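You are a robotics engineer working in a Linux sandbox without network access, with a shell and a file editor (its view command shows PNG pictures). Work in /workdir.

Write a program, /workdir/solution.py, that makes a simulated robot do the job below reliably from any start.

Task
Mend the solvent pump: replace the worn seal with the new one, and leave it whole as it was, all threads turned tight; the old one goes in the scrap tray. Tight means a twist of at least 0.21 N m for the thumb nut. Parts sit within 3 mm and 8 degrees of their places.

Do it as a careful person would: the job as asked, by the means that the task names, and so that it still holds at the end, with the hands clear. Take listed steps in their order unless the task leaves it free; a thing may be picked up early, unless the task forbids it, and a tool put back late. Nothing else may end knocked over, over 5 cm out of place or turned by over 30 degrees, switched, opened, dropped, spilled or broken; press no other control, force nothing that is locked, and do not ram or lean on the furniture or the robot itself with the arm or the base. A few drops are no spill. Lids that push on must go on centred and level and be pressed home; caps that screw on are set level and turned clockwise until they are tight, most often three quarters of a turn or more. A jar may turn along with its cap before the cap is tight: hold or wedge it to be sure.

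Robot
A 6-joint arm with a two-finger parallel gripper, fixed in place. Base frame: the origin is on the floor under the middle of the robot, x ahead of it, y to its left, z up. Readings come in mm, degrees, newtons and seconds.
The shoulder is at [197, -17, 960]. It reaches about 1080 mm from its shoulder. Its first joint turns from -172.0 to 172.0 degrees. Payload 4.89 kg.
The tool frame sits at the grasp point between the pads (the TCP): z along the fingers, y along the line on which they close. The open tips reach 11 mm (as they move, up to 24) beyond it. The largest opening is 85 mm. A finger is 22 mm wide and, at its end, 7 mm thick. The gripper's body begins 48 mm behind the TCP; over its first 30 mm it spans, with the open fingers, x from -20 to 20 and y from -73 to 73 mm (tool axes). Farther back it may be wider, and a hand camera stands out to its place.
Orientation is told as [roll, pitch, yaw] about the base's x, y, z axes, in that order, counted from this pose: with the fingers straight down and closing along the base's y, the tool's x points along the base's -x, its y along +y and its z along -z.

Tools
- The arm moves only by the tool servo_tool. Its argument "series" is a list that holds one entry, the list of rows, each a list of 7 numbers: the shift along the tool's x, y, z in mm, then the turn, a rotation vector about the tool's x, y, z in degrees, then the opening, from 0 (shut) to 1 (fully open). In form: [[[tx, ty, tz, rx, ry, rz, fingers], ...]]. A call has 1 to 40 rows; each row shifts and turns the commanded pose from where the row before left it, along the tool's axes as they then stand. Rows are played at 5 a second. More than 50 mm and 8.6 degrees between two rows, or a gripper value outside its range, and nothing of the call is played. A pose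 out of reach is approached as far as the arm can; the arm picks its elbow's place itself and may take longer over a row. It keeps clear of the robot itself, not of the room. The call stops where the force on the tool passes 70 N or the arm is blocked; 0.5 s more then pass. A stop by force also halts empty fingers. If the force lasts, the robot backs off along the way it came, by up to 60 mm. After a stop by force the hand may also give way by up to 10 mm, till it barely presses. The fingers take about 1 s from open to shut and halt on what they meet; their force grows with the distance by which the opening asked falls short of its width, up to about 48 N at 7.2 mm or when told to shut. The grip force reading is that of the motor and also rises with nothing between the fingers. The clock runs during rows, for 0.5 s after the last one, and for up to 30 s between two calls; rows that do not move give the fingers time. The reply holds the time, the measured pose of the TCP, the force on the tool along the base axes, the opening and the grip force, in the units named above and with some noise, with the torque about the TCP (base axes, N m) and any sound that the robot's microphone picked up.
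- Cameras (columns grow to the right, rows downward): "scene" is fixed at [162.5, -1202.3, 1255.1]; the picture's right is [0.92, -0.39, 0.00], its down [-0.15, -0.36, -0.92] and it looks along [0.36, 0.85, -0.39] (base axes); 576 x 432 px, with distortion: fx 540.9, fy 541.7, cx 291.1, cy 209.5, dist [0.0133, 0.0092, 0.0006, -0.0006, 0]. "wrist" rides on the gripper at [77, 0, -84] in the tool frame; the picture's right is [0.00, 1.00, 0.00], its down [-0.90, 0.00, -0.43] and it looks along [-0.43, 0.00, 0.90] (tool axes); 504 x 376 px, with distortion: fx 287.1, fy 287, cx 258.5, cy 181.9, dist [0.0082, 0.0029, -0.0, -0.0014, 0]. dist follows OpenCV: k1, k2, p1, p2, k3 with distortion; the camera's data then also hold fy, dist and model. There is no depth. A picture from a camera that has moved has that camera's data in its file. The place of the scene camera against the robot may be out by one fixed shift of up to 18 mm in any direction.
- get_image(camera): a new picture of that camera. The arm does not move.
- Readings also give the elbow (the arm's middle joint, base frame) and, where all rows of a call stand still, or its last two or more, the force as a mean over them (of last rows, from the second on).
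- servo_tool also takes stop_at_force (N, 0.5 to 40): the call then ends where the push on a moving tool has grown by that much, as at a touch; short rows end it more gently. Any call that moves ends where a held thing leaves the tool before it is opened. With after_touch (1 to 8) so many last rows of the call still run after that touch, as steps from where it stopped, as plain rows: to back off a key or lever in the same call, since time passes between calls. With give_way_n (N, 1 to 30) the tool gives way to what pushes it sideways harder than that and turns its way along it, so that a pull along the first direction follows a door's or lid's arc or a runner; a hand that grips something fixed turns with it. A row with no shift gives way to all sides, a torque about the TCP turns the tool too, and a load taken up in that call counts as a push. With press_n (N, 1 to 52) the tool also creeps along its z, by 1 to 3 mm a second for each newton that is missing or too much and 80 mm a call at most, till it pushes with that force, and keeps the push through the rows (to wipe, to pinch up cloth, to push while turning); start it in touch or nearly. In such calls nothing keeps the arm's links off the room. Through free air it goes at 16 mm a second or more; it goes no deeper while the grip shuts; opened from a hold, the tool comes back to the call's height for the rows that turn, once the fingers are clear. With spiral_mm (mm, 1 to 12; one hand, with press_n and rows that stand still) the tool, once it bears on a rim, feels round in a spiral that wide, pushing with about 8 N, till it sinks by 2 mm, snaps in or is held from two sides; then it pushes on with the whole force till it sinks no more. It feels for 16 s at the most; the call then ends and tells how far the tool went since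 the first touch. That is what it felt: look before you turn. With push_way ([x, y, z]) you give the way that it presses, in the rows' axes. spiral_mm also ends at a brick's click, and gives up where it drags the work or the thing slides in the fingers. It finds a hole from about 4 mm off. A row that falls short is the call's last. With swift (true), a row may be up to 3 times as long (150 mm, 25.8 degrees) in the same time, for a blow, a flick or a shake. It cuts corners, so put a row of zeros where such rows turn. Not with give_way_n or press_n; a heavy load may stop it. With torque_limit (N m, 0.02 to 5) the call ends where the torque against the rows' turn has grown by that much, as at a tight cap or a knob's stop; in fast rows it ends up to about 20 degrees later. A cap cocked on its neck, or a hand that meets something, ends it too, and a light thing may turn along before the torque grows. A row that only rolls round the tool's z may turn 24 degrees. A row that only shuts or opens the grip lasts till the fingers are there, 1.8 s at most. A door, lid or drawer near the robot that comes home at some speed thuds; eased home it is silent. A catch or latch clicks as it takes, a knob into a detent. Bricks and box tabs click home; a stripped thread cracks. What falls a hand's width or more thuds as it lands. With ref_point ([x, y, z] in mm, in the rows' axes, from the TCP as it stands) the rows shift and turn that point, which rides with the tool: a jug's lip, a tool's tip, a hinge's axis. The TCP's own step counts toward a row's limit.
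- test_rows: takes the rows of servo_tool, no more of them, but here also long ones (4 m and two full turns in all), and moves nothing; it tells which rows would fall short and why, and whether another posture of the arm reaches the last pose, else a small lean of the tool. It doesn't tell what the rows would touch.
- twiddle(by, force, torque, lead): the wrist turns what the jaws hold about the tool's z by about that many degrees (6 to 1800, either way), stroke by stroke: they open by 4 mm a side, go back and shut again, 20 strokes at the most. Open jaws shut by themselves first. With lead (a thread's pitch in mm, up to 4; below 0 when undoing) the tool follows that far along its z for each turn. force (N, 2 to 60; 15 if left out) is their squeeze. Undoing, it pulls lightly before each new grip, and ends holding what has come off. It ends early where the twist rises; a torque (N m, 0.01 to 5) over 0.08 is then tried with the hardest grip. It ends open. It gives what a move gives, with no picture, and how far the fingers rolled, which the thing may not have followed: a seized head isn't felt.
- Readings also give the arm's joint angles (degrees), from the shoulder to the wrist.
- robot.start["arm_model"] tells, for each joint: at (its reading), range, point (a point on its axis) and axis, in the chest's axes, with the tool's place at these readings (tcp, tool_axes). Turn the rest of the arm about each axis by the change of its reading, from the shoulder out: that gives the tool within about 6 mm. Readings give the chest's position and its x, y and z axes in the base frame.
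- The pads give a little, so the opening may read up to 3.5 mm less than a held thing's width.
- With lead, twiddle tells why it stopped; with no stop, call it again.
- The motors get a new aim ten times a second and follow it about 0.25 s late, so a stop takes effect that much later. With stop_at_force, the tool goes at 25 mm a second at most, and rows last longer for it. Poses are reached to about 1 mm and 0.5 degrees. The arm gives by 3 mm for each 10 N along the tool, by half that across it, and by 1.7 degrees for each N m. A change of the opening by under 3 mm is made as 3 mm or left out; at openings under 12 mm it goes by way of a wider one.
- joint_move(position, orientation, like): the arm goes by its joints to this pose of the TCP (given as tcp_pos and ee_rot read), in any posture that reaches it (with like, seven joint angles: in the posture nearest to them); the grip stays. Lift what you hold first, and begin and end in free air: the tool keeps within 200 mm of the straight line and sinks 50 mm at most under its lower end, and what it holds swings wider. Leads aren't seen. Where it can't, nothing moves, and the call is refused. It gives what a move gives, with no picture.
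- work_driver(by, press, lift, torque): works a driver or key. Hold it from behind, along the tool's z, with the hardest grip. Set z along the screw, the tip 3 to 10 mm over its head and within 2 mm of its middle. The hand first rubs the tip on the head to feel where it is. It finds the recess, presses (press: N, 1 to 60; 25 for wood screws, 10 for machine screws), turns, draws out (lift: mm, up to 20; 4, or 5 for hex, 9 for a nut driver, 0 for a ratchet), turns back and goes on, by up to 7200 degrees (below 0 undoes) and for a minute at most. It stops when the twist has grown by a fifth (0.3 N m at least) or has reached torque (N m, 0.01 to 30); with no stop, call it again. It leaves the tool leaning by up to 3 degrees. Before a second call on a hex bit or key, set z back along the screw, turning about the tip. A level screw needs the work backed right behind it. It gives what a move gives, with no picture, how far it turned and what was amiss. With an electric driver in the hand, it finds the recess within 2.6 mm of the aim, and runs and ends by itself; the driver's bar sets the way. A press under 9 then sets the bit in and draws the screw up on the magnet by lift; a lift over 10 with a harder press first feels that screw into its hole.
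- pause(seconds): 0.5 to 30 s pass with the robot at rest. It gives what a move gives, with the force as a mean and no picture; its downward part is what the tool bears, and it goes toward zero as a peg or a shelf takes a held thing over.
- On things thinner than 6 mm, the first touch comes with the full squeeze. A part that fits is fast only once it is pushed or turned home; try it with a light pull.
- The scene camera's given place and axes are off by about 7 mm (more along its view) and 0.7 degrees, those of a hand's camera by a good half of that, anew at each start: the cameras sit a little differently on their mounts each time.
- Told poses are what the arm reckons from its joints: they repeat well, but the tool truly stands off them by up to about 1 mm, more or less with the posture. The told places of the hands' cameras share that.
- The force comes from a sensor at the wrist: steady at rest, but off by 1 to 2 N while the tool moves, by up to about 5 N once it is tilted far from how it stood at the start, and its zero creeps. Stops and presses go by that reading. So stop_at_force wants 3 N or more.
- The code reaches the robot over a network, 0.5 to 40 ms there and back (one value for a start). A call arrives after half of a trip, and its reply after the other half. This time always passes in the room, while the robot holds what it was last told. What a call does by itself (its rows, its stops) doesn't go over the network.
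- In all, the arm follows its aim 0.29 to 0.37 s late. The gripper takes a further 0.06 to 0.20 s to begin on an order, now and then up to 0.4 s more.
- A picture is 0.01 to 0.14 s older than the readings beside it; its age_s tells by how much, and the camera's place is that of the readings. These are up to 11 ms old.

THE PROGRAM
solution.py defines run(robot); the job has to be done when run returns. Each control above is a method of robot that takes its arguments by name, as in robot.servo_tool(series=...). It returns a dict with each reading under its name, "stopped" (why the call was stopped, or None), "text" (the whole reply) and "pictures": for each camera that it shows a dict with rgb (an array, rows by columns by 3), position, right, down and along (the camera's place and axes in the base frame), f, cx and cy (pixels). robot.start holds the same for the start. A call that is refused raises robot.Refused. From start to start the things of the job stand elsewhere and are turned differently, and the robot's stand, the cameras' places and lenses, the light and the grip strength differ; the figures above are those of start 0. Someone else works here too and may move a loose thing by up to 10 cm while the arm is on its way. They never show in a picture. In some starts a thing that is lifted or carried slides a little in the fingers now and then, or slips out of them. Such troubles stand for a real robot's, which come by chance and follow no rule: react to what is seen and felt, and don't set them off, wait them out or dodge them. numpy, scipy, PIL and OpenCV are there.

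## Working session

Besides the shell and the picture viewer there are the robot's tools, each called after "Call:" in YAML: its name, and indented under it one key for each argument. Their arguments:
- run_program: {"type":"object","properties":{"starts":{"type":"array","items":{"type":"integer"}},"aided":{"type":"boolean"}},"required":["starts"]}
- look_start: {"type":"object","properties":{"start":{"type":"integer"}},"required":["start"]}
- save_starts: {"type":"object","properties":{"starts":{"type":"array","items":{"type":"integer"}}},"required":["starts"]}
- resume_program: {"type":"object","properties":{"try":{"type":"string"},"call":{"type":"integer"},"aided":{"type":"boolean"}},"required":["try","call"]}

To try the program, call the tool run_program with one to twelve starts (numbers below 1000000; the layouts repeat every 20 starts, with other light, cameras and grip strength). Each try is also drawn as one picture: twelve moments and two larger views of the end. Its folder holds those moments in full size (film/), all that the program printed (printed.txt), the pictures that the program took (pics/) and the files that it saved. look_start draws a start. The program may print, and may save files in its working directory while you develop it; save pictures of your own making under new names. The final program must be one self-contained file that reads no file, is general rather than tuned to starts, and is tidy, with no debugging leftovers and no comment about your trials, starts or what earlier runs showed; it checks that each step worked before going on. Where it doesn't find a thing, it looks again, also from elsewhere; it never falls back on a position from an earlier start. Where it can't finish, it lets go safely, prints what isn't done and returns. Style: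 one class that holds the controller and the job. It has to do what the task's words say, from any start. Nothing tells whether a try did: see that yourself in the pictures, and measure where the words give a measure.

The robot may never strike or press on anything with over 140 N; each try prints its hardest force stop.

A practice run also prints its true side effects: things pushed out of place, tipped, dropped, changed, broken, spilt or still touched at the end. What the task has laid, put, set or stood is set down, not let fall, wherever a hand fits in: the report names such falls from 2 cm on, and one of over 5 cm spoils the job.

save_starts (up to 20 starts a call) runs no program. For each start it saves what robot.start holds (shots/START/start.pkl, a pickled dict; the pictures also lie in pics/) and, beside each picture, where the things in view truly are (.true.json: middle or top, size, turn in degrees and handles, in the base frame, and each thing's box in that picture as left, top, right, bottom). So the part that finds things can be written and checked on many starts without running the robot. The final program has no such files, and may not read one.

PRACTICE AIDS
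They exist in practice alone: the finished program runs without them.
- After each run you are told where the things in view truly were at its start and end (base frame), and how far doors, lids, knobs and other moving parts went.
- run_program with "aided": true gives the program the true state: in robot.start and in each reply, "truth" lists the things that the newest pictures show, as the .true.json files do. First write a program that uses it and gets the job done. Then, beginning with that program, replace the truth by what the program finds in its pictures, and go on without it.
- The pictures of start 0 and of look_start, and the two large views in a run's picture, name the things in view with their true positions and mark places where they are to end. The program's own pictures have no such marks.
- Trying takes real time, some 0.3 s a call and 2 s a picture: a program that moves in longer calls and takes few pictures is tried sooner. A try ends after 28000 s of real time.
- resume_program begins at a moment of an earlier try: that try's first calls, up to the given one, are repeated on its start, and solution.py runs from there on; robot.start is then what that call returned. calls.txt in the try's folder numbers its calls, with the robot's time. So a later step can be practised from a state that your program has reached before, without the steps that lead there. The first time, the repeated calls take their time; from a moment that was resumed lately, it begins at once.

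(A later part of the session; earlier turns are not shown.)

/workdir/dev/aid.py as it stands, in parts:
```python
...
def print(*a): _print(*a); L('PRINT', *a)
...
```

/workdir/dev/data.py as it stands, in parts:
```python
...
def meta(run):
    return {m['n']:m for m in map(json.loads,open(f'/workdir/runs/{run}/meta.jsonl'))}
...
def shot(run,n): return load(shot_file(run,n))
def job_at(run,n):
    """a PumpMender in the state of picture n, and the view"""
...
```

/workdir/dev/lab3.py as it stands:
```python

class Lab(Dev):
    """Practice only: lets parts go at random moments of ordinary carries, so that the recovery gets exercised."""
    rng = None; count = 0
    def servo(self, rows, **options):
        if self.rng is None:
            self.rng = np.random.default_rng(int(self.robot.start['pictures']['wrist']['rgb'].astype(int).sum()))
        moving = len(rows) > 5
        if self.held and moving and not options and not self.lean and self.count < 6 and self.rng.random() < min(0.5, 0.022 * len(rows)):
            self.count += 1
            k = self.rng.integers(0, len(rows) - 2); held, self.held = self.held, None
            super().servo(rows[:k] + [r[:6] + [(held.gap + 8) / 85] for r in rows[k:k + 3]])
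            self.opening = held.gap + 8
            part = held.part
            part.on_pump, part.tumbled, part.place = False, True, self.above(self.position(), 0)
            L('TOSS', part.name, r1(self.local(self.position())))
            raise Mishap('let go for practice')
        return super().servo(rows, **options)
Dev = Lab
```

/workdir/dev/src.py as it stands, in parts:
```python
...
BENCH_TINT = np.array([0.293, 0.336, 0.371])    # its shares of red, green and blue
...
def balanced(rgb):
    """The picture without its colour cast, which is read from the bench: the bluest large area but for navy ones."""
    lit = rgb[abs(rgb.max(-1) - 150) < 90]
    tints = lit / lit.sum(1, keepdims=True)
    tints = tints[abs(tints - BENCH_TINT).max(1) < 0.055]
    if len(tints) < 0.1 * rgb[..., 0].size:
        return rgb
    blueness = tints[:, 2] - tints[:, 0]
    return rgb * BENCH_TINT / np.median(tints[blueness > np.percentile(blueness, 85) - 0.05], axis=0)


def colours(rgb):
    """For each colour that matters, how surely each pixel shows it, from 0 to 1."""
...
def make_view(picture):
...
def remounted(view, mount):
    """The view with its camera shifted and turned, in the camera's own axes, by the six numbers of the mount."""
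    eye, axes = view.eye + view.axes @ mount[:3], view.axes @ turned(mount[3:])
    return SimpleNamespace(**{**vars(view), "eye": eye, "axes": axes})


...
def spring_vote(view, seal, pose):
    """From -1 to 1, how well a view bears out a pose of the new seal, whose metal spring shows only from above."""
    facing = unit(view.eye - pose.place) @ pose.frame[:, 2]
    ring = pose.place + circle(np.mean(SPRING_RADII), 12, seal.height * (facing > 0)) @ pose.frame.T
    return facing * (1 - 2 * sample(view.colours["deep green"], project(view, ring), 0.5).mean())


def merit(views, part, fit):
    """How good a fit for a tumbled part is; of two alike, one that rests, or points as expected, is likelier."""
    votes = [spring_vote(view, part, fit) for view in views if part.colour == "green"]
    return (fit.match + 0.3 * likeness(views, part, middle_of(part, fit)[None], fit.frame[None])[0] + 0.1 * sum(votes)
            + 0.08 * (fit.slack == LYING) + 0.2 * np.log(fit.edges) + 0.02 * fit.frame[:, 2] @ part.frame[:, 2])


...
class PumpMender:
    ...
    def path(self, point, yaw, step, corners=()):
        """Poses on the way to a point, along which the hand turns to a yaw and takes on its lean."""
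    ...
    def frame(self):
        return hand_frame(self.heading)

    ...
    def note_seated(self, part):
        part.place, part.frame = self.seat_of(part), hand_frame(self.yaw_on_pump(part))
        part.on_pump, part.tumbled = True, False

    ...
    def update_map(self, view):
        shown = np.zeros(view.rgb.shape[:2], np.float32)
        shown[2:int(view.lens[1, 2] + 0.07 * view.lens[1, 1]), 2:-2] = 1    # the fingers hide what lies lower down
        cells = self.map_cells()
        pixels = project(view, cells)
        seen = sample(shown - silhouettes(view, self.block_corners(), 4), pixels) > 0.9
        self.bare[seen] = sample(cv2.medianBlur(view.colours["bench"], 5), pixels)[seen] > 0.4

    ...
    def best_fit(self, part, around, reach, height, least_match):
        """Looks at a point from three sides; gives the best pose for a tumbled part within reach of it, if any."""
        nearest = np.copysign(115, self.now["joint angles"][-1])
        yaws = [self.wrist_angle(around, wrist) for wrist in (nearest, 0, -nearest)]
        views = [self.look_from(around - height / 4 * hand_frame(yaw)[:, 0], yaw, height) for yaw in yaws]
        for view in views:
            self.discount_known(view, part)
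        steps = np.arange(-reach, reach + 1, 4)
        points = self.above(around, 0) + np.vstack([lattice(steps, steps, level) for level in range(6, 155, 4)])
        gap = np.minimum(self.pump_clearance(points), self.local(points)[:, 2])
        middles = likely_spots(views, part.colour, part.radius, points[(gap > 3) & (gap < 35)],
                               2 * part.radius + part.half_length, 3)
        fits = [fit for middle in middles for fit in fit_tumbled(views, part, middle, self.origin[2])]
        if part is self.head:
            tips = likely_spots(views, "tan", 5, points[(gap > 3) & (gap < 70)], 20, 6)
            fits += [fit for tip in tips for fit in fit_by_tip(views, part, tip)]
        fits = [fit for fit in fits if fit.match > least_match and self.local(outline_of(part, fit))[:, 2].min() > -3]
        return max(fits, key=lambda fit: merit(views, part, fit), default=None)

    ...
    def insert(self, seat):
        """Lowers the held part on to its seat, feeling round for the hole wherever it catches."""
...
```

```bash
cd /workdir; python - <<'E'
s=open('dev/src.py').read()
def rep(a,b):
    global s
    assert s.count(a)==1,(s.count(a),a)
    s=s.replace(a,b)
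rep('''    votes = [spring_vote(view, part, fit) for view in views if part.colour == "green"]
''','')
rep('''fit.frame[None])[0] + 0.1 * sum(votes)
''','''fit.frame[None])[0]
''')
rep('''        fits = [fit for fit in fits if fit.match > least_match''','''        if part is self.new_seal:
            for fit in fits:
                fit.match += 0.1 * sum(spring_vote(view, part, fit) for view in views)
        fits = [fit for fit in fits if fit.match > least_match''')
open('dev/src.py','w').write(s)
E
python dev/replay.py 023_start359 -p "new seal" | cut -c1-120; cp dev/src.py solution.py
```

```text
ok  23.359:139 new seal wide z6   t0   11s | R s0.65 m0.90 e1   t0   | R s0.63 m0.89 e1   t0  
ok  23.359:145 new seal near z6   t0   15s | R s0.61 m0.84 e1   t0   | R s0.62 m0.82 e1   t0  
ok  23.359:165 new seal wide z6   t0   11s | R s0.62 m0.82 e1   t0   | R s0.62 m0.81 e1   t0  
ok  23.359:171 new seal near z6   t0   9s | R s0.66 m0.79 e1   t0   | R s0.65 m0.79 e1   t0  
ok  23.359:198 new seal wide z11  t90  11s | R s0.68 m0.77 e1   t90  | f s0.72 m0.84 e2   t88 
ok  23.359:205 new seal near z11  t90  11s | R s1.04 m0.64 e1   t90  | R s1.04 m0.64 e1   t90 
ok  23.359:230 new seal wide z11  t90  12s | R s0.68 m0.78 e1   t90  | R s0.70 m0.76 e1   t90 
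neg 23.359:268 new seal wide  12s | R s0.58 m1.27 e999 t180 | R s0.51 m1.27 e999 t180
neg 23.359:275 new seal near  11s | R s1.04 m1.21 e999 t180 | R s1.04 m1.21 e999 t180
ok  23.359:300 new seal wide z6   t0   9s | R s0.65 m0.82 e1   t180 | R s0.65 m0.82 e1   t180
ok  23.359:307 new seal near z6   t0   12s | R s1.04 m0.77 e1   t0   | R s1.04 m0.77 e1   t0  
```

Call:
run_program:
  starts: [400,401,402,403,404,405,406,407,408,409,410,411]
  aided: false

```text
start 400: the program crashed; ended at 28 s after 16 calls; force stops 0; side effects: none; picture: runs/024_start400/film.png
truly, at the start (base frame, mm): new seal middle [492.0, -202.0, 746.0], turned -154.0 degrees; pump head middle [515.0, -400.0, 831.0], turned -90.0 degrees; clamp bar middle [515.0, -400.0, 846.0], turned -90.0 degrees; thumb nut middle [515.0, -353.0, 860.0], turned -90.0 degrees; thumb nut middle [515.0, -447.0, 860.0], turned -90.0 degrees; scrap top [624.0, -678.0, 744.0], turned -101.0 degrees; pump leaflet middle [771.0, -374.0, 873.0], turned -95.0 degrees
truly, at the end (base frame, mm): new seal middle [492.0, -202.0, 746.0], turned -154.0 degrees; pump head middle [515.0, -400.0, 831.0], turned -90.0 degrees; clamp bar middle [515.0, -400.0, 846.0], turned -90.0 degrees; thumb nut middle [515.0, -353.0, 860.0], turned -90.0 degrees; thumb nut middle [515.0, -447.0, 860.0], turned -90.0 degrees; scrap top [624.0, -678.0, 744.0], turned -101.0 degrees; pump leaflet middle [771.0, -374.0, 873.0], turned -95.0 degrees; scrap tray middle [624.0, -678.0, 752.0], turned -101.0 degrees
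Traceback (most recent call last):
  File "solution.py", line 1312, in run
    PumpMender(robot).mend()
    ~~~~~~~~~~~~~~~~~~~~~~^^
  File "solution.py", line 1302, in mend
    while steps and self.persist(*steps[0][1:]):
                    ~~~~~~~~~~~~^^^^^^^^^^^^^^^
  File "solution.py", line 1289, in persist
    action(*things)
    ~~~~~~^^^^^^^^^
  File "solution.py", line 976, in survey
    views = [self.look_from(point, yaw, SURVEY_HEIGHT) for point, yaw in self.lookouts()[:3]]
             ~~~~~~~~~~~~~~^^^^^^^^^^^^^^^^^^^^^^^^^^^
  File "solution.py", line 821, in look_from
    return self.look()
           ~~~~~~~~~^^
  File "solution.py", line 808, in look
    self.update_map(view)
    ~~~~~~~~~~~~~~~^^^^^^
  File "solution.py", line 769, in update_map
    self.bare[seen] = sample(cv2.medianBlur(view.colours["bench"], 5), pixels)[seen] > 0.4
                             ~~~~~~~~~~~~~~^^^^^^^^^^^^^^^^^^^^^^^^^^
cv2.error: OpenCV(4.12.0) /io/opencv/modules/imgproc/src/median_blur.simd.hpp:887: error: (-210:Unsupported format or combination of formats)  in function 'medianBlur'

start 401: the program crashed; ended at 28 s after 16 calls; force stops 0; side effects: none; picture: runs/024_start401/film.png
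truly, at the start (base frame, mm): new seal middle [614.0, -217.0, 746.0], turned 68.0 degrees; pump head middle [515.0, -350.0, 831.0], turned -90.0 degrees; clamp bar middle [515.0, -350.0, 846.0], turned -90.0 degrees; thumb nut middle [515.0, -303.0, 860.0], turned -90.0 degrees; thumb nut middle [515.0, -397.0, 860.0], turned -90.0 degrees
truly, at the end (base frame, mm): new seal middle [614.0, -217.0, 746.0], turned 68.0 degrees; pump head middle [515.0, -350.0, 831.0], turned -90.0 degrees; clamp bar middle [515.0, -350.0, 846.0], turned -90.0 degrees; thumb nut middle [515.0, -303.0, 860.0], turned -90.0 degrees; thumb nut middle [515.0, -397.0, 860.0], turned -90.0 degrees; scrap top [593.0, -647.0, 744.0], turned -94.0 degrees; pump leaflet middle [788.0, -312.0, 873.0], turned -99.0 degrees
Traceback (most recent call last):
  File "solution.py", line 1312, in run
    PumpMender(robot).mend()
    ~~~~~~~~~~~~~~~~~~~~~~^^
  File "solution.py", line 1302, in mend
    while steps and self.persist(*steps[0][1:]):
                    ~~~~~~~~~~~~^^^^^^^^^^^^^^^
  File "solution.py", line 1289, in persist
    action(*things)
    ~~~~~~^^^^^^^^^
  File "solution.py", line 976, in survey
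    views = [self.look_from(point, yaw, SURVEY_HEIGHT) for point, yaw in self.lookouts()[:3]]
             ~~~~~~~~~~~~~~^^^^^^^^^^^^^^^^^^^^^^^^^^^
  File "solution.py", line 821, in look_from
    return self.look()
           ~~~~~~~~~^^
  File "solution.py", line 808, in look
    self.update_map(view)
    ~~~~~~~~~~~~~~~^^^^^^
  File "solution.py", line 769, in update_map
    self.bare[seen] = sample(cv2.medianBlur(view.colours["bench"], 5), pixels)[seen] > 0.4
                             ~~~~~~~~~~~~~~^^^^^^^^^^^^^^^^^^^^^^^^^^
cv2.error: OpenCV(4.12.0) /io/opencv/modules/imgproc/src/median_blur.simd.hpp:887: error: (-210:Unsupported format or combination of formats)  in function 'medianBlur'

start 402: the program crashed; ended at 29 s after 16 calls; force stops 0; side effects: none; picture: runs/024_start402/film.png
truly, at the start (base frame, mm): new seal middle [448.0, -232.0, 746.0], turned -41.0 degrees; pump head middle [515.0, -450.0, 831.0], turned -90.0 degrees; clamp bar middle [515.0, -450.0, 846.0], turned -90.0 degrees; thumb nut middle [515.0, -403.0, 860.0], turned -90.0 degrees; thumb nut middle [515.0, -497.0, 860.0], turned -90.0 degrees; scrap top [738.0, -694.0, 744.0], turned -79.0 degrees
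truly, at the end (base frame, mm): new seal middle [448.0, -232.0, 746.0], turned -41.0 degrees; pump head middle [515.0, -450.0, 831.0], turned -90.0 degrees; clamp bar middle [515.0, -450.0, 846.0], turned -90.0 degrees; thumb nut middle [515.0, -403.0, 860.0], turned -90.0 degrees; thumb nut middle [515.0, -497.0, 860.0], turned -90.0 degrees; scrap top [738.0, -694.0, 744.0], turned -79.0 degrees; pump leaflet middle [759.0, -356.0, 873.0], turned -77.0 degrees
Traceback (most recent call last):
  File "solution.py", line 1312, in run
    PumpMender(robot).mend()
    ~~~~~~~~~~~~~~~~~~~~~~^^
  File "solution.py", line 1302, in mend
    while steps and self.persist(*steps[0][1:]):
                    ~~~~~~~~~~~~^^^^^^^^^^^^^^^
  File "solution.py", line 1289, in persist
    action(*things)
    ~~~~~~^^^^^^^^^
  File "solution.py", line 976, in survey
    views = [self.look_from(point, yaw, SURVEY_HEIGHT) for point, yaw in self.lookouts()[:3]]
             ~~~~~~~~~~~~~~^^^^^^^^^^^^^^^^^^^^^^^^^^^
  File "solution.py", line 821, in look_from
    return self.look()
           ~~~~~~~~~^^
  File "solution.py", line 808, in look
    self.update_map(view)
    ~~~~~~~~~~~~~~~^^^^^^
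  File "solution.py", line 769, in update_map
    self.bare[seen] = sample(cv2.medianBlur(view.colours["bench"], 5), pixels)[seen] > 0.4
                             ~~~~~~~~~~~~~~^^^^^^^^^^^^^^^^^^^^^^^^^^
cv2.error: OpenCV(4.12.0) /io/opencv/modules/imgproc/src/median_blur.simd.hpp:887: error: (-210:Unsupported format or combination of formats)  in function 'medianBlur'

start 403: the program crashed; ended at 29 s after 16 calls; force stops 0; side effects: none; picture: runs/024_start403/film.png
truly, at the start (base frame, mm): new seal middle [204.0, 779.0, 746.0], turned 86.0 degrees; pump head middle [187.0, 682.0, 831.0], turned -45.0 degrees; clamp bar middle [187.0, 682.0, 846.0], turned -45.0 degrees; thumb nut middle [154.0, 716.0, 860.0], turned -45.0 degrees; thumb nut middle [221.0, 649.0, 860.0], turned -45.0 degrees; scrap top [374.0, 507.0, 744.0], turned -67.0 degrees
truly, at the end (base frame, mm): new seal middle [204.0, 779.0, 746.0], turned 86.0 degrees; pump head middle [187.0, 682.0, 831.0], turned -45.0 degrees; clamp bar middle [187.0, 682.0, 846.0], turned -45.0 degrees; thumb nut middle [154.0, 716.0, 860.0], turned -45.0 degrees; thumb nut middle [221.0, 649.0, 860.0], turned -45.0 degrees; scrap top [374.0, 507.0, 744.0], turned -67.0 degrees; scrap tray middle [374.0, 507.0, 752.0], turned -67.0 degrees; pump leaflet middle [472.0, 902.0, 873.0], turned -64.0 degrees
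Traceback (most recent call last):
  File "solution.py", line 1312, in run
    PumpMender(robot).mend()
    ~~~~~~~~~~~~~~~~~~~~~~^^
  File "solution.py", line 1302, in mend
    while steps and self.persist(*steps[0][1:]):
                    ~~~~~~~~~~~~^^^^^^^^^^^^^^^
  File "solution.py", line 1289, in persist
    action(*things)
    ~~~~~~^^^^^^^^^
  File "solution.py", line 976, in survey
    views = [self.look_from(point, yaw, SURVEY_HEIGHT) for point, yaw in self.lookouts()[:3]]
             ~~~~~~~~~~~~~~^^^^^^^^^^^^^^^^^^^^^^^^^^^
  File "solution.py", line 821, in look_from
    return self.look()
           ~~~~~~~~~^^
  File "solution.py", line 808, in look
    self.update_map(view)
    ~~~~~~~~~~~~~~~^^^^^^
  File "solution.py", line 769, in update_map
    self.bare[seen] = sample(cv2.medianBlur(view.colours["bench"], 5), pixels)[seen] > 0.4
                             ~~~~~~~~~~~~~~^^^^^^^^^^^^^^^^^^^^^^^^^^
cv2.error: OpenCV(4.12.0) /io/opencv/modules/imgproc/src/median_blur.simd.hpp:887: error: (-210:Unsupported format or combination of formats)  in function 'medianBlur'

start 404: the program crashed; ended at 27 s after 16 calls; force stops 0; side effects: none; picture: runs/024_start404/film.png
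truly, at the start (base frame, mm): new seal middle [688.0, -153.0, 746.0], turned 163.0 degrees; pump head middle [615.0, -250.0, 831.0], turned -90.0 degrees; clamp bar middle [615.0, -250.0, 846.0], turned -90.0 degrees; thumb nut middle [615.0, -203.0, 860.0], turned -90.0 degrees; thumb nut middle [615.0, -297.0, 860.0], turned -90.0 degrees
truly, at the end (base frame, mm): new seal middle [688.0, -153.0, 746.0], turned 163.0 degrees; pump head middle [615.0, -250.0, 831.0], turned -90.0 degrees; clamp bar middle [615.0, -250.0, 846.0], turned -90.0 degrees; thumb nut middle [615.0, -203.0, 860.0], turned -90.0 degrees; thumb nut middle [615.0, -297.0, 860.0], turned -90.0 degrees; scrap top [617.0, -485.0, 744.0], turned -115.0 degrees; scrap tray middle [617.0, -485.0, 752.0], turned -115.0 degrees
Traceback (most recent call last):
  File "solution.py", line 1312, in run
    PumpMender(robot).mend()
    ~~~~~~~~~~~~~~~~~~~~~~^^
  File "solution.py", line 1302, in mend
    while steps and self.persist(*steps[0][1:]):
                    ~~~~~~~~~~~~^^^^^^^^^^^^^^^
  File "solution.py", line 1289, in persist
    action(*things)
    ~~~~~~^^^^^^^^^
  File "solution.py", line 976, in survey
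    views = [self.look_from(point, yaw, SURVEY_HEIGHT) for point, yaw in self.lookouts()[:3]]
             ~~~~~~~~~~~~~~^^^^^^^^^^^^^^^^^^^^^^^^^^^
  File "solution.py", line 821, in look_from
    return self.look()
           ~~~~~~~~~^^
  File "solution.py", line 808, in look
    self.update_map(view)
    ~~~~~~~~~~~~~~~^^^^^^
  File "solution.py", line 769, in update_map
    self.bare[seen] = sample(cv2.medianBlur(view.colours["bench"], 5), pixels)[seen] > 0.4
                             ~~~~~~~~~~~~~~^^^^^^^^^^^^^^^^^^^^^^^^^^
cv2.error: OpenCV(4.12.0) /io/opencv/modules/imgproc/src/median_blur.simd.hpp:887: error: (-210:Unsupported format or combination of formats)  in function 'medianBlur'

start 405: the program crashed; ended at 25 s after 16 calls; force stops 0; side effects: none; picture: runs/024_start405/film.png
truly, at the start (base frame, mm): new seal middle [671.0, -41.0, 746.0], turned -129.0 degrees; pump head middle [465.0, -350.0, 831.0], turned -90.0 degrees; clamp bar middle [465.0, -350.0, 846.0], turned -90.0 degrees; thumb nut middle [465.0, -303.0, 860.0], turned -90.0 degrees; thumb nut middle [465.0, -397.0, 860.0], turned -90.0 degrees; scrap top [585.0, -592.0, 744.0], turned -110.0 degrees
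truly, at the end (base frame, mm): new seal middle [671.0, -41.0, 746.0], turned -129.0 degrees; pump head middle [465.0, -350.0, 831.0], turned -90.0 degrees; clamp bar middle [465.0, -350.0, 846.0], turned -90.0 degrees; thumb nut middle [465.0, -303.0, 860.0], turned -90.0 degrees; thumb nut middle [465.0, -397.0, 860.0], turned -90.0 degrees; scrap top [585.0, -592.0, 744.0], turned -110.0 degrees; scrap tray middle [585.0, -592.0, 752.0], turned -110.0 degrees; pump leaflet middle [822.0, -445.0, 873.0], turned -92.0 degrees
Traceback (most recent call last):
  File "solution.py", line 1312, in run
    PumpMender(robot).mend()
    ~~~~~~~~~~~~~~~~~~~~~~^^
  File "solution.py", line 1302, in mend
    while steps and self.persist(*steps[0][1:]):
                    ~~~~~~~~~~~~^^^^^^^^^^^^^^^
  File "solution.py", line 1289, in persist
    action(*things)
    ~~~~~~^^^^^^^^^
  File "solution.py", line 976, in survey
    views = [self.look_from(point, yaw, SURVEY_HEIGHT) for point, yaw in self.lookouts()[:3]]
             ~~~~~~~~~~~~~~^^^^^^^^^^^^^^^^^^^^^^^^^^^
  File "solution.py", line 821, in look_from
    return self.look()
           ~~~~~~~~~^^
  File "solution.py", line 808, in look
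    self.update_map(view)
    ~~~~~~~~~~~~~~~^^^^^^
  File "solution.py", line 769, in update_map
    self.bare[seen] = sample(cv2.medianBlur(view.colours["bench"], 5), pixels)[seen] > 0.4
                             ~~~~~~~~~~~~~~^^^^^^^^^^^^^^^^^^^^^^^^^^
cv2.error: OpenCV(4.12.0) /io/opencv/modules/imgproc/src/median_blur.simd.hpp:887: error: (-210:Unsupported format or combination of formats)  in function 'medianBlur'

start 406: the program crashed; ended at 30 s after 17 calls; force stops 0; side effects: none; picture: runs/024_start406/film.png
truly, at the start (base frame, mm): new seal middle [615.0, -161.0, 746.0], turned 149.0 degrees; pump head middle [515.0, -300.0, 831.0], turned -90.0 degrees; clamp bar middle [515.0, -300.0, 846.0], turned -90.0 degrees; thumb nut middle [515.0, -253.0, 860.0], turned -90.0 degrees; thumb nut middle [515.0, -347.0, 860.0], turned -90.0 degrees; scrap top [573.0, -487.0, 744.0], turned -81.0 degrees
truly, at the end (base frame, mm): new seal middle [615.0, -161.0, 746.0], turned 149.0 degrees; pump head middle [515.0, -300.0, 831.0], turned -90.0 degrees; clamp bar middle [515.0, -300.0, 846.0], turned -90.0 degrees; thumb nut middle [515.0, -253.0, 860.0], turned -90.0 degrees; thumb nut middle [515.0, -347.0, 860.0], turned -90.0 degrees; scrap top [573.0, -487.0, 744.0], turned -81.0 degrees; pump leaflet middle [794.0, -268.0, 873.0], turned -88.0 degrees; scrap tray middle [573.0, -487.0, 752.0], turned -81.0 degrees
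Traceback (most recent call last):
  File "solution.py", line 1312, in run
    PumpMender(robot).mend()
    ~~~~~~~~~~~~~~~~~~~~~~^^
  File "solution.py", line 1302, in mend
    while steps and self.persist(*steps[0][1:]):
                    ~~~~~~~~~~~~^^^^^^^^^^^^^^^
  File "solution.py", line 1289, in persist
    action(*things)
    ~~~~~~^^^^^^^^^
  File "solution.py", line 976, in survey
    views = [self.look_from(point, yaw, SURVEY_HEIGHT) for point, yaw in self.lookouts()[:3]]
             ~~~~~~~~~~~~~~^^^^^^^^^^^^^^^^^^^^^^^^^^^
  File "solution.py", line 821, in look_from
    return self.look()
           ~~~~~~~~~^^
  File "solution.py", line 808, in look
    self.update_map(view)
    ~~~~~~~~~~~~~~~^^^^^^
  File "solution.py", line 769, in update_map
    self.bare[seen] = sample(cv2.medianBlur(view.colours["bench"], 5), pixels)[seen] > 0.4
                             ~~~~~~~~~~~~~~^^^^^^^^^^^^^^^^^^^^^^^^^^
cv2.error: OpenCV(4.12.0) /io/opencv/modules/imgproc/src/median_blur.simd.hpp:887: error: (-210:Unsupported format or combination of formats)  in function 'medianBlur'

start 407: the program crashed; ended at 28 s after 16 calls; force stops 0; side effects: none; picture: runs/024_start407/film.png
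truly, at the start (base frame, mm): new seal middle [771.0, -245.0, 746.0], turned 120.0 degrees; pump head middle [615.0, -300.0, 831.0], turned -90.0 degrees; clamp bar middle [615.0, -300.0, 846.0], turned -90.0 degrees; thumb nut middle [615.0, -253.0, 860.0], turned -90.0 degrees; thumb nut middle [615.0, -347.0, 860.0], turned -90.0 degrees; scrap top [767.0, -477.0, 744.0], turned -103.0 degrees
truly, at the end (base frame, mm): new seal middle [771.0, -245.0, 746.0], turned 120.0 degrees; pump head middle [615.0, -300.0, 831.0], turned -90.0 degrees; clamp bar middle [615.0, -300.0, 846.0], turned -90.0 degrees; thumb nut middle [615.0, -253.0, 860.0], turned -90.0 degrees; thumb nut middle [615.0, -347.0, 860.0], turned -90.0 degrees; scrap top [767.0, -477.0, 744.0], turned -103.0 degrees; scrap tray middle [767.0, -477.0, 752.0], turned -103.0 degrees; pump leaflet middle [963.0, -339.0, 873.0], turned -84.0 degrees
Traceback (most recent call last):
  File "solution.py", line 1312, in run
    PumpMender(robot).mend()
    ~~~~~~~~~~~~~~~~~~~~~~^^
  File "solution.py", line 1302, in mend
    while steps and self.persist(*steps[0][1:]):
                    ~~~~~~~~~~~~^^^^^^^^^^^^^^^
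  File "solution.py", line 1289, in persist
    action(*things)
    ~~~~~~^^^^^^^^^
  File "solution.py", line 976, in survey
    views = [self.look_from(point, yaw, SURVEY_HEIGHT) for point, yaw in self.lookouts()[:3]]
             ~~~~~~~~~~~~~~^^^^^^^^^^^^^^^^^^^^^^^^^^^
  File "solution.py", line 821, in look_from
    return self.look()
           ~~~~~~~~~^^
  File "solution.py", line 808, in look
    self.update_map(view)
    ~~~~~~~~~~~~~~~^^^^^^
  File "solution.py", line 769, in update_map
    self.bare[seen] = sample(cv2.medianBlur(view.colours["bench"], 5), pixels)[seen] > 0.4
                             ~~~~~~~~~~~~~~^^^^^^^^^^^^^^^^^^^^^^^^^^
cv2.error: OpenCV(4.12.0) /io/opencv/modules/imgproc/src/median_blur.simd.hpp:887: error: (-210:Unsupported format or combination of formats)  in function 'medianBlur'

start 408: the program crashed; ended at 27 s after 16 calls; force stops 0; side effects: none; picture: runs/024_start408/film.png
truly, at the start (base frame, mm): new seal middle [686.0, -66.0, 746.0], turned -109.0 degrees; pump head middle [565.0, -350.0, 831.0], turned -90.0 degrees; clamp bar middle [565.0, -350.0, 846.0], turned -90.0 degrees; thumb nut middle [565.0, -303.0, 860.0], turned -90.0 degrees; thumb nut middle [565.0, -397.0, 860.0], turned -90.0 degrees; scrap top [622.0, -590.0, 744.0], turned -123.0 degrees
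truly, at the end (base frame, mm): new seal middle [686.0, -66.0, 746.0], turned -109.0 degrees; pump head middle [565.0, -350.0, 831.0], turned -90.0 degrees; clamp bar middle [565.0, -350.0, 846.0], turned -90.0 degrees; thumb nut middle [565.0, -303.0, 860.0], turned -90.0 degrees; thumb nut middle [565.0, -397.0, 860.0], turned -90.0 degrees; scrap top [622.0, -590.0, 744.0], turned -123.0 degrees; scrap tray middle [622.0, -590.0, 752.0], turned -123.0 degrees
Traceback (most recent call last):
  File "solution.py", line 1312, in run
    PumpMender(robot).mend()
    ~~~~~~~~~~~~~~~~~~~~~~^^
  File "solution.py", line 1302, in mend
    while steps and self.persist(*steps[0][1:]):
                    ~~~~~~~~~~~~^^^^^^^^^^^^^^^
  File "solution.py", line 1289, in persist
    action(*things)
    ~~~~~~^^^^^^^^^
  File "solution.py", line 976, in survey
    views = [self.look_from(point, yaw, SURVEY_HEIGHT) for point, yaw in self.lookouts()[:3]]
             ~~~~~~~~~~~~~~^^^^^^^^^^^^^^^^^^^^^^^^^^^
  File "solution.py", line 821, in look_from
    return self.look()
           ~~~~~~~~~^^
  File "solution.py", line 808, in look
    self.update_map(view)
    ~~~~~~~~~~~~~~~^^^^^^
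  File "solution.py", line 769, in update_map
    self.bare[seen] = sample(cv2.medianBlur(view.colours["bench"], 5), pixels)[seen] > 0.4
                             ~~~~~~~~~~~~~~^^^^^^^^^^^^^^^^^^^^^^^^^^
cv2.error: OpenCV(4.12.0) /io/opencv/modules/imgproc/src/median_blur.simd.hpp:887: error: (-210:Unsupported format or combination of formats)  in function 'medianBlur'

start 409: the program crashed; ended at 29 s after 16 calls; force stops 0; side effects: none; picture: runs/024_start409/film.png
truly, at the start (base frame, mm): new seal middle [577.0, -284.0, 746.0], turned 5.0 degrees; pump head middle [615.0, -400.0, 831.0], turned -90.0 degrees; clamp bar middle [615.0, -400.0, 846.0], turned -90.0 degrees; thumb nut middle [615.0, -353.0, 860.0], turned -90.0 degrees; thumb nut middle [615.0, -447.0, 860.0], turned -90.0 degrees; scrap top [690.0, -600.0, 744.0], turned -123.0 degrees
truly, at the end (base frame, mm): new seal middle [577.0, -284.0, 746.0], turned 5.0 degrees; pump head middle [615.0, -400.0, 831.0], turned -90.0 degrees; clamp bar middle [615.0, -400.0, 846.0], turned -90.0 degrees; thumb nut middle [615.0, -353.0, 860.0], turned -90.0 degrees; thumb nut middle [615.0, -447.0, 860.0], turned -90.0 degrees; scrap top [690.0, -600.0, 744.0], turned -123.0 degrees; scrap tray middle [690.0, -600.0, 752.0], turned -123.0 degrees; pump leaflet middle [941.0, -391.0, 873.0], turned -82.0 degrees
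Traceback (most recent call last):
  File "solution.py", line 1312, in run
    PumpMender(robot).mend()
    ~~~~~~~~~~~~~~~~~~~~~~^^
  File "solution.py", line 1302, in mend
    while steps and self.persist(*steps[0][1:]):
                    ~~~~~~~~~~~~^^^^^^^^^^^^^^^
  File "solution.py", line 1289, in persist
    action(*things)
    ~~~~~~^^^^^^^^^
  File "solution.py", line 976, in survey
    views = [self.look_from(point, yaw, SURVEY_HEIGHT) for point, yaw in self.lookouts()[:3]]
             ~~~~~~~~~~~~~~^^^^^^^^^^^^^^^^^^^^^^^^^^^
  File "solution.py", line 821, in look_from
    return self.look()
           ~~~~~~~~~^^
  File "solution.py", line 808, in look
    self.update_map(view)
    ~~~~~~~~~~~~~~~^^^^^^
  File "solution.py", line 769, in update_map
    self.bare[seen] = sample(cv2.medianBlur(view.colours["bench"], 5), pixels)[seen] > 0.4
                             ~~~~~~~~~~~~~~^^^^^^^^^^^^^^^^^^^^^^^^^^
cv2.error: OpenCV(4.12.0) /io/opencv/modules/imgproc/src/median_blur.simd.hpp:887: error: (-210:Unsupported format or combination of formats)  in function 'medianBlur'

start 410: the program crashed; ended at 28 s after 16 calls; force stops 0; side effects: none; picture: runs/024_start410/film.png
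truly, at the start (base frame, mm): new seal middle [657.0, -81.0, 746.0], turned -84.0 degrees; pump head middle [565.0, -300.0, 831.0], turned -90.0 degrees; clamp bar middle [565.0, -300.0, 846.0], turned -90.0 degrees; thumb nut middle [565.0, -253.0, 860.0], turned -90.0 degrees; thumb nut middle [565.0, -347.0, 860.0], turned -90.0 degrees; scrap top [583.0, -542.0, 744.0], turned -102.0 degrees; scrap tray middle [583.0, -542.0, 752.0], turned -102.0 degrees
truly, at the end (base frame, mm): new seal middle [657.0, -81.0, 746.0], turned -84.0 degrees; pump head middle [565.0, -300.0, 831.0], turned -90.0 degrees; clamp bar middle [565.0, -300.0, 846.0], turned -90.0 degrees; thumb nut middle [565.0, -253.0, 860.0], turned -90.0 degrees; thumb nut middle [565.0, -347.0, 860.0], turned -90.0 degrees; scrap top [583.0, -542.0, 744.0], turned -102.0 degrees; pump leaflet middle [879.0, -377.0, 873.0], turned -86.0 degrees; scrap tray middle [583.0, -542.0, 752.0], turned -102.0 degrees
Traceback (most recent call last):
  File "solution.py", line 1312, in run
    PumpMender(robot).mend()
    ~~~~~~~~~~~~~~~~~~~~~~^^
  File "solution.py", line 1302, in mend
    while steps and self.persist(*steps[0][1:]):
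                    ~~~~~~~~~~~~^^^^^^^^^^^^^^^
  File "solution.py", line 1289, in persist
    action(*things)
    ~~~~~~^^^^^^^^^
  File "solution.py", line 976, in survey
    views = [self.look_from(point, yaw, SURVEY_HEIGHT) for point, yaw in self.lookouts()[:3]]
             ~~~~~~~~~~~~~~^^^^^^^^^^^^^^^^^^^^^^^^^^^
  File "solution.py", line 821, in look_from
    return self.look()
           ~~~~~~~~~^^
  File "solution.py", line 808, in look
    self.update_map(view)
    ~~~~~~~~~~~~~~~^^^^^^
  File "solution.py", line 769, in update_map
    self.bare[seen] = sample(cv2.medianBlur(view.colours["bench"], 5), pixels)[seen] > 0.4
                             ~~~~~~~~~~~~~~^^^^^^^^^^^^^^^^^^^^^^^^^^
cv2.error: OpenCV(4.12.0) /io/opencv/modules/imgproc/src/median_blur.simd.hpp:887: error: (-210:Unsupported format or combination of formats)  in function 'medianBlur'

start 411: the program crashed; ended at 27 s after 16 calls; force stops 0; side effects: none; picture: runs/024_start411/film.png
truly, at the start (base frame, mm): new seal middle [511.0, -234.0, 746.0], turned 77.0 degrees; pump head middle [415.0, -300.0, 831.0], turned -90.0 degrees; clamp bar middle [415.0, -300.0, 846.0], turned -90.0 degrees; thumb nut middle [415.0, -253.0, 860.0], turned -90.0 degrees; thumb nut middle [415.0, -347.0, 860.0], turned -90.0 degrees; scrap top [522.0, -586.0, 744.0], turned -101.0 degrees; scrap tray middle [522.0, -586.0, 752.0], turned -101.0 degrees
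truly, at the end (base frame, mm): new seal middle [511.0, -234.0, 746.0], turned 77.0 degrees; pump head middle [415.0, -300.0, 831.0], turned -90.0 degrees; clamp bar middle [415.0, -300.0, 846.0], turned -90.0 degrees; thumb nut middle [415.0, -253.0, 860.0], turned -90.0 degrees; thumb nut middle [415.0, -347.0, 860.0], turned -90.0 degrees; scrap top [522.0, -586.0, 744.0], turned -101.0 degrees; pump leaflet middle [773.0, -378.0, 873.0], turned -82.0 degrees
Traceback (most recent call last):
  File "solution.py", line 1312, in run
    PumpMender(robot).mend()
    ~~~~~~~~~~~~~~~~~~~~~~^^
  File "solution.py", line 1302, in mend
    while steps and self.persist(*steps[0][1:]):
                    ~~~~~~~~~~~~^^^^^^^^^^^^^^^
  File "solution.py", line 1289, in persist
    action(*things)
    ~~~~~~^^^^^^^^^
  File "solution.py", line 976, in survey
    views = [self.look_from(point, yaw, SURVEY_HEIGHT) for point, yaw in self.lookouts()[:3]]
             ~~~~~~~~~~~~~~^^^^^^^^^^^^^^^^^^^^^^^^^^^
  File "solution.py", line 821, in look_from
    return self.look()
           ~~~~~~~~~^^
  File "solution.py", line 808, in look
    self.update_map(view)
    ~~~~~~~~~~~~~~~^^^^^^
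  File "solution.py", line 769, in update_map
    self.bare[seen] = sample(cv2.medianBlur(view.colours["bench"], 5), pixels)[seen] > 0.4
                             ~~~~~~~~~~~~~~^^^^^^^^^^^^^^^^^^^^^^^^^^
cv2.error: OpenCV(4.12.0) /io/opencv/modules/imgproc/src/median_blur.simd.hpp:887: error: (-210:Unsupported format or combination of formats)  in function 'medianBlur'
```

```bash
cd /workdir; python - <<'E'
s=open('dev/src.py').read()
a='''    return rgb * BENCH_TINT / np.median(tints[blueness > np.percentile(blueness, 85) - 0.05], axis=0)
'''
b='''    seen = np.median(tints[blueness > np.percentile(blueness, 85) - 0.05], axis=0)
    return rgb * (BENCH_TINT / seen).astype(np.float32)
'''
assert a in s
open('dev/src.py','w').write(s.replace(a,b))
E
python - <<'E'
import sys; sys.path.insert(0,'/workdir/dev')
from data import *; from src import *
import src_v5 as old
for run in ('018_start117','023_start347'):
    ks=[k for k in meta(run) if k>=20][:3]
    m,v,M=job_at(run,ks[0])
    for p in m.parts:
        if p.on_pump: m.note_seated(p)
    for k in ks:
        v=job_at(run,k)[1]; m.update_map(v)
    a=m.bare.copy(); m.bare[:]=False
    for k in ks: m.update_map(old.remounted(old.make_view(shot(run,k)),m.mount))
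    print({k:c.dtype.name for k,c in v.colours.items()}, a.sum(), m.bare.sum(), (a!=m.bare).sum())
E
cat dev/src.py dev/aid.py dev/lab3.py > solution.py
```

```text
{'brass': 'float32', 'warm': 'float32', 'tan': 'float32', 'navy': 'float32', 'green': 'float32', 'deep green': 'float32', 'red': 'float32', 'pale': 'float32', 'bench': 'float32', 'not bench': 'float32'} 13097 11365 1774
{'brass': 'float32', 'warm': 'float32', 'tan': 'float32', 'navy': 'float32', 'green': 'float32', 'deep green': 'float32', 'red': 'float32', 'pale': 'float32', 'bench': 'float32', 'not bench': 'float32'} 12935 13557 622
```

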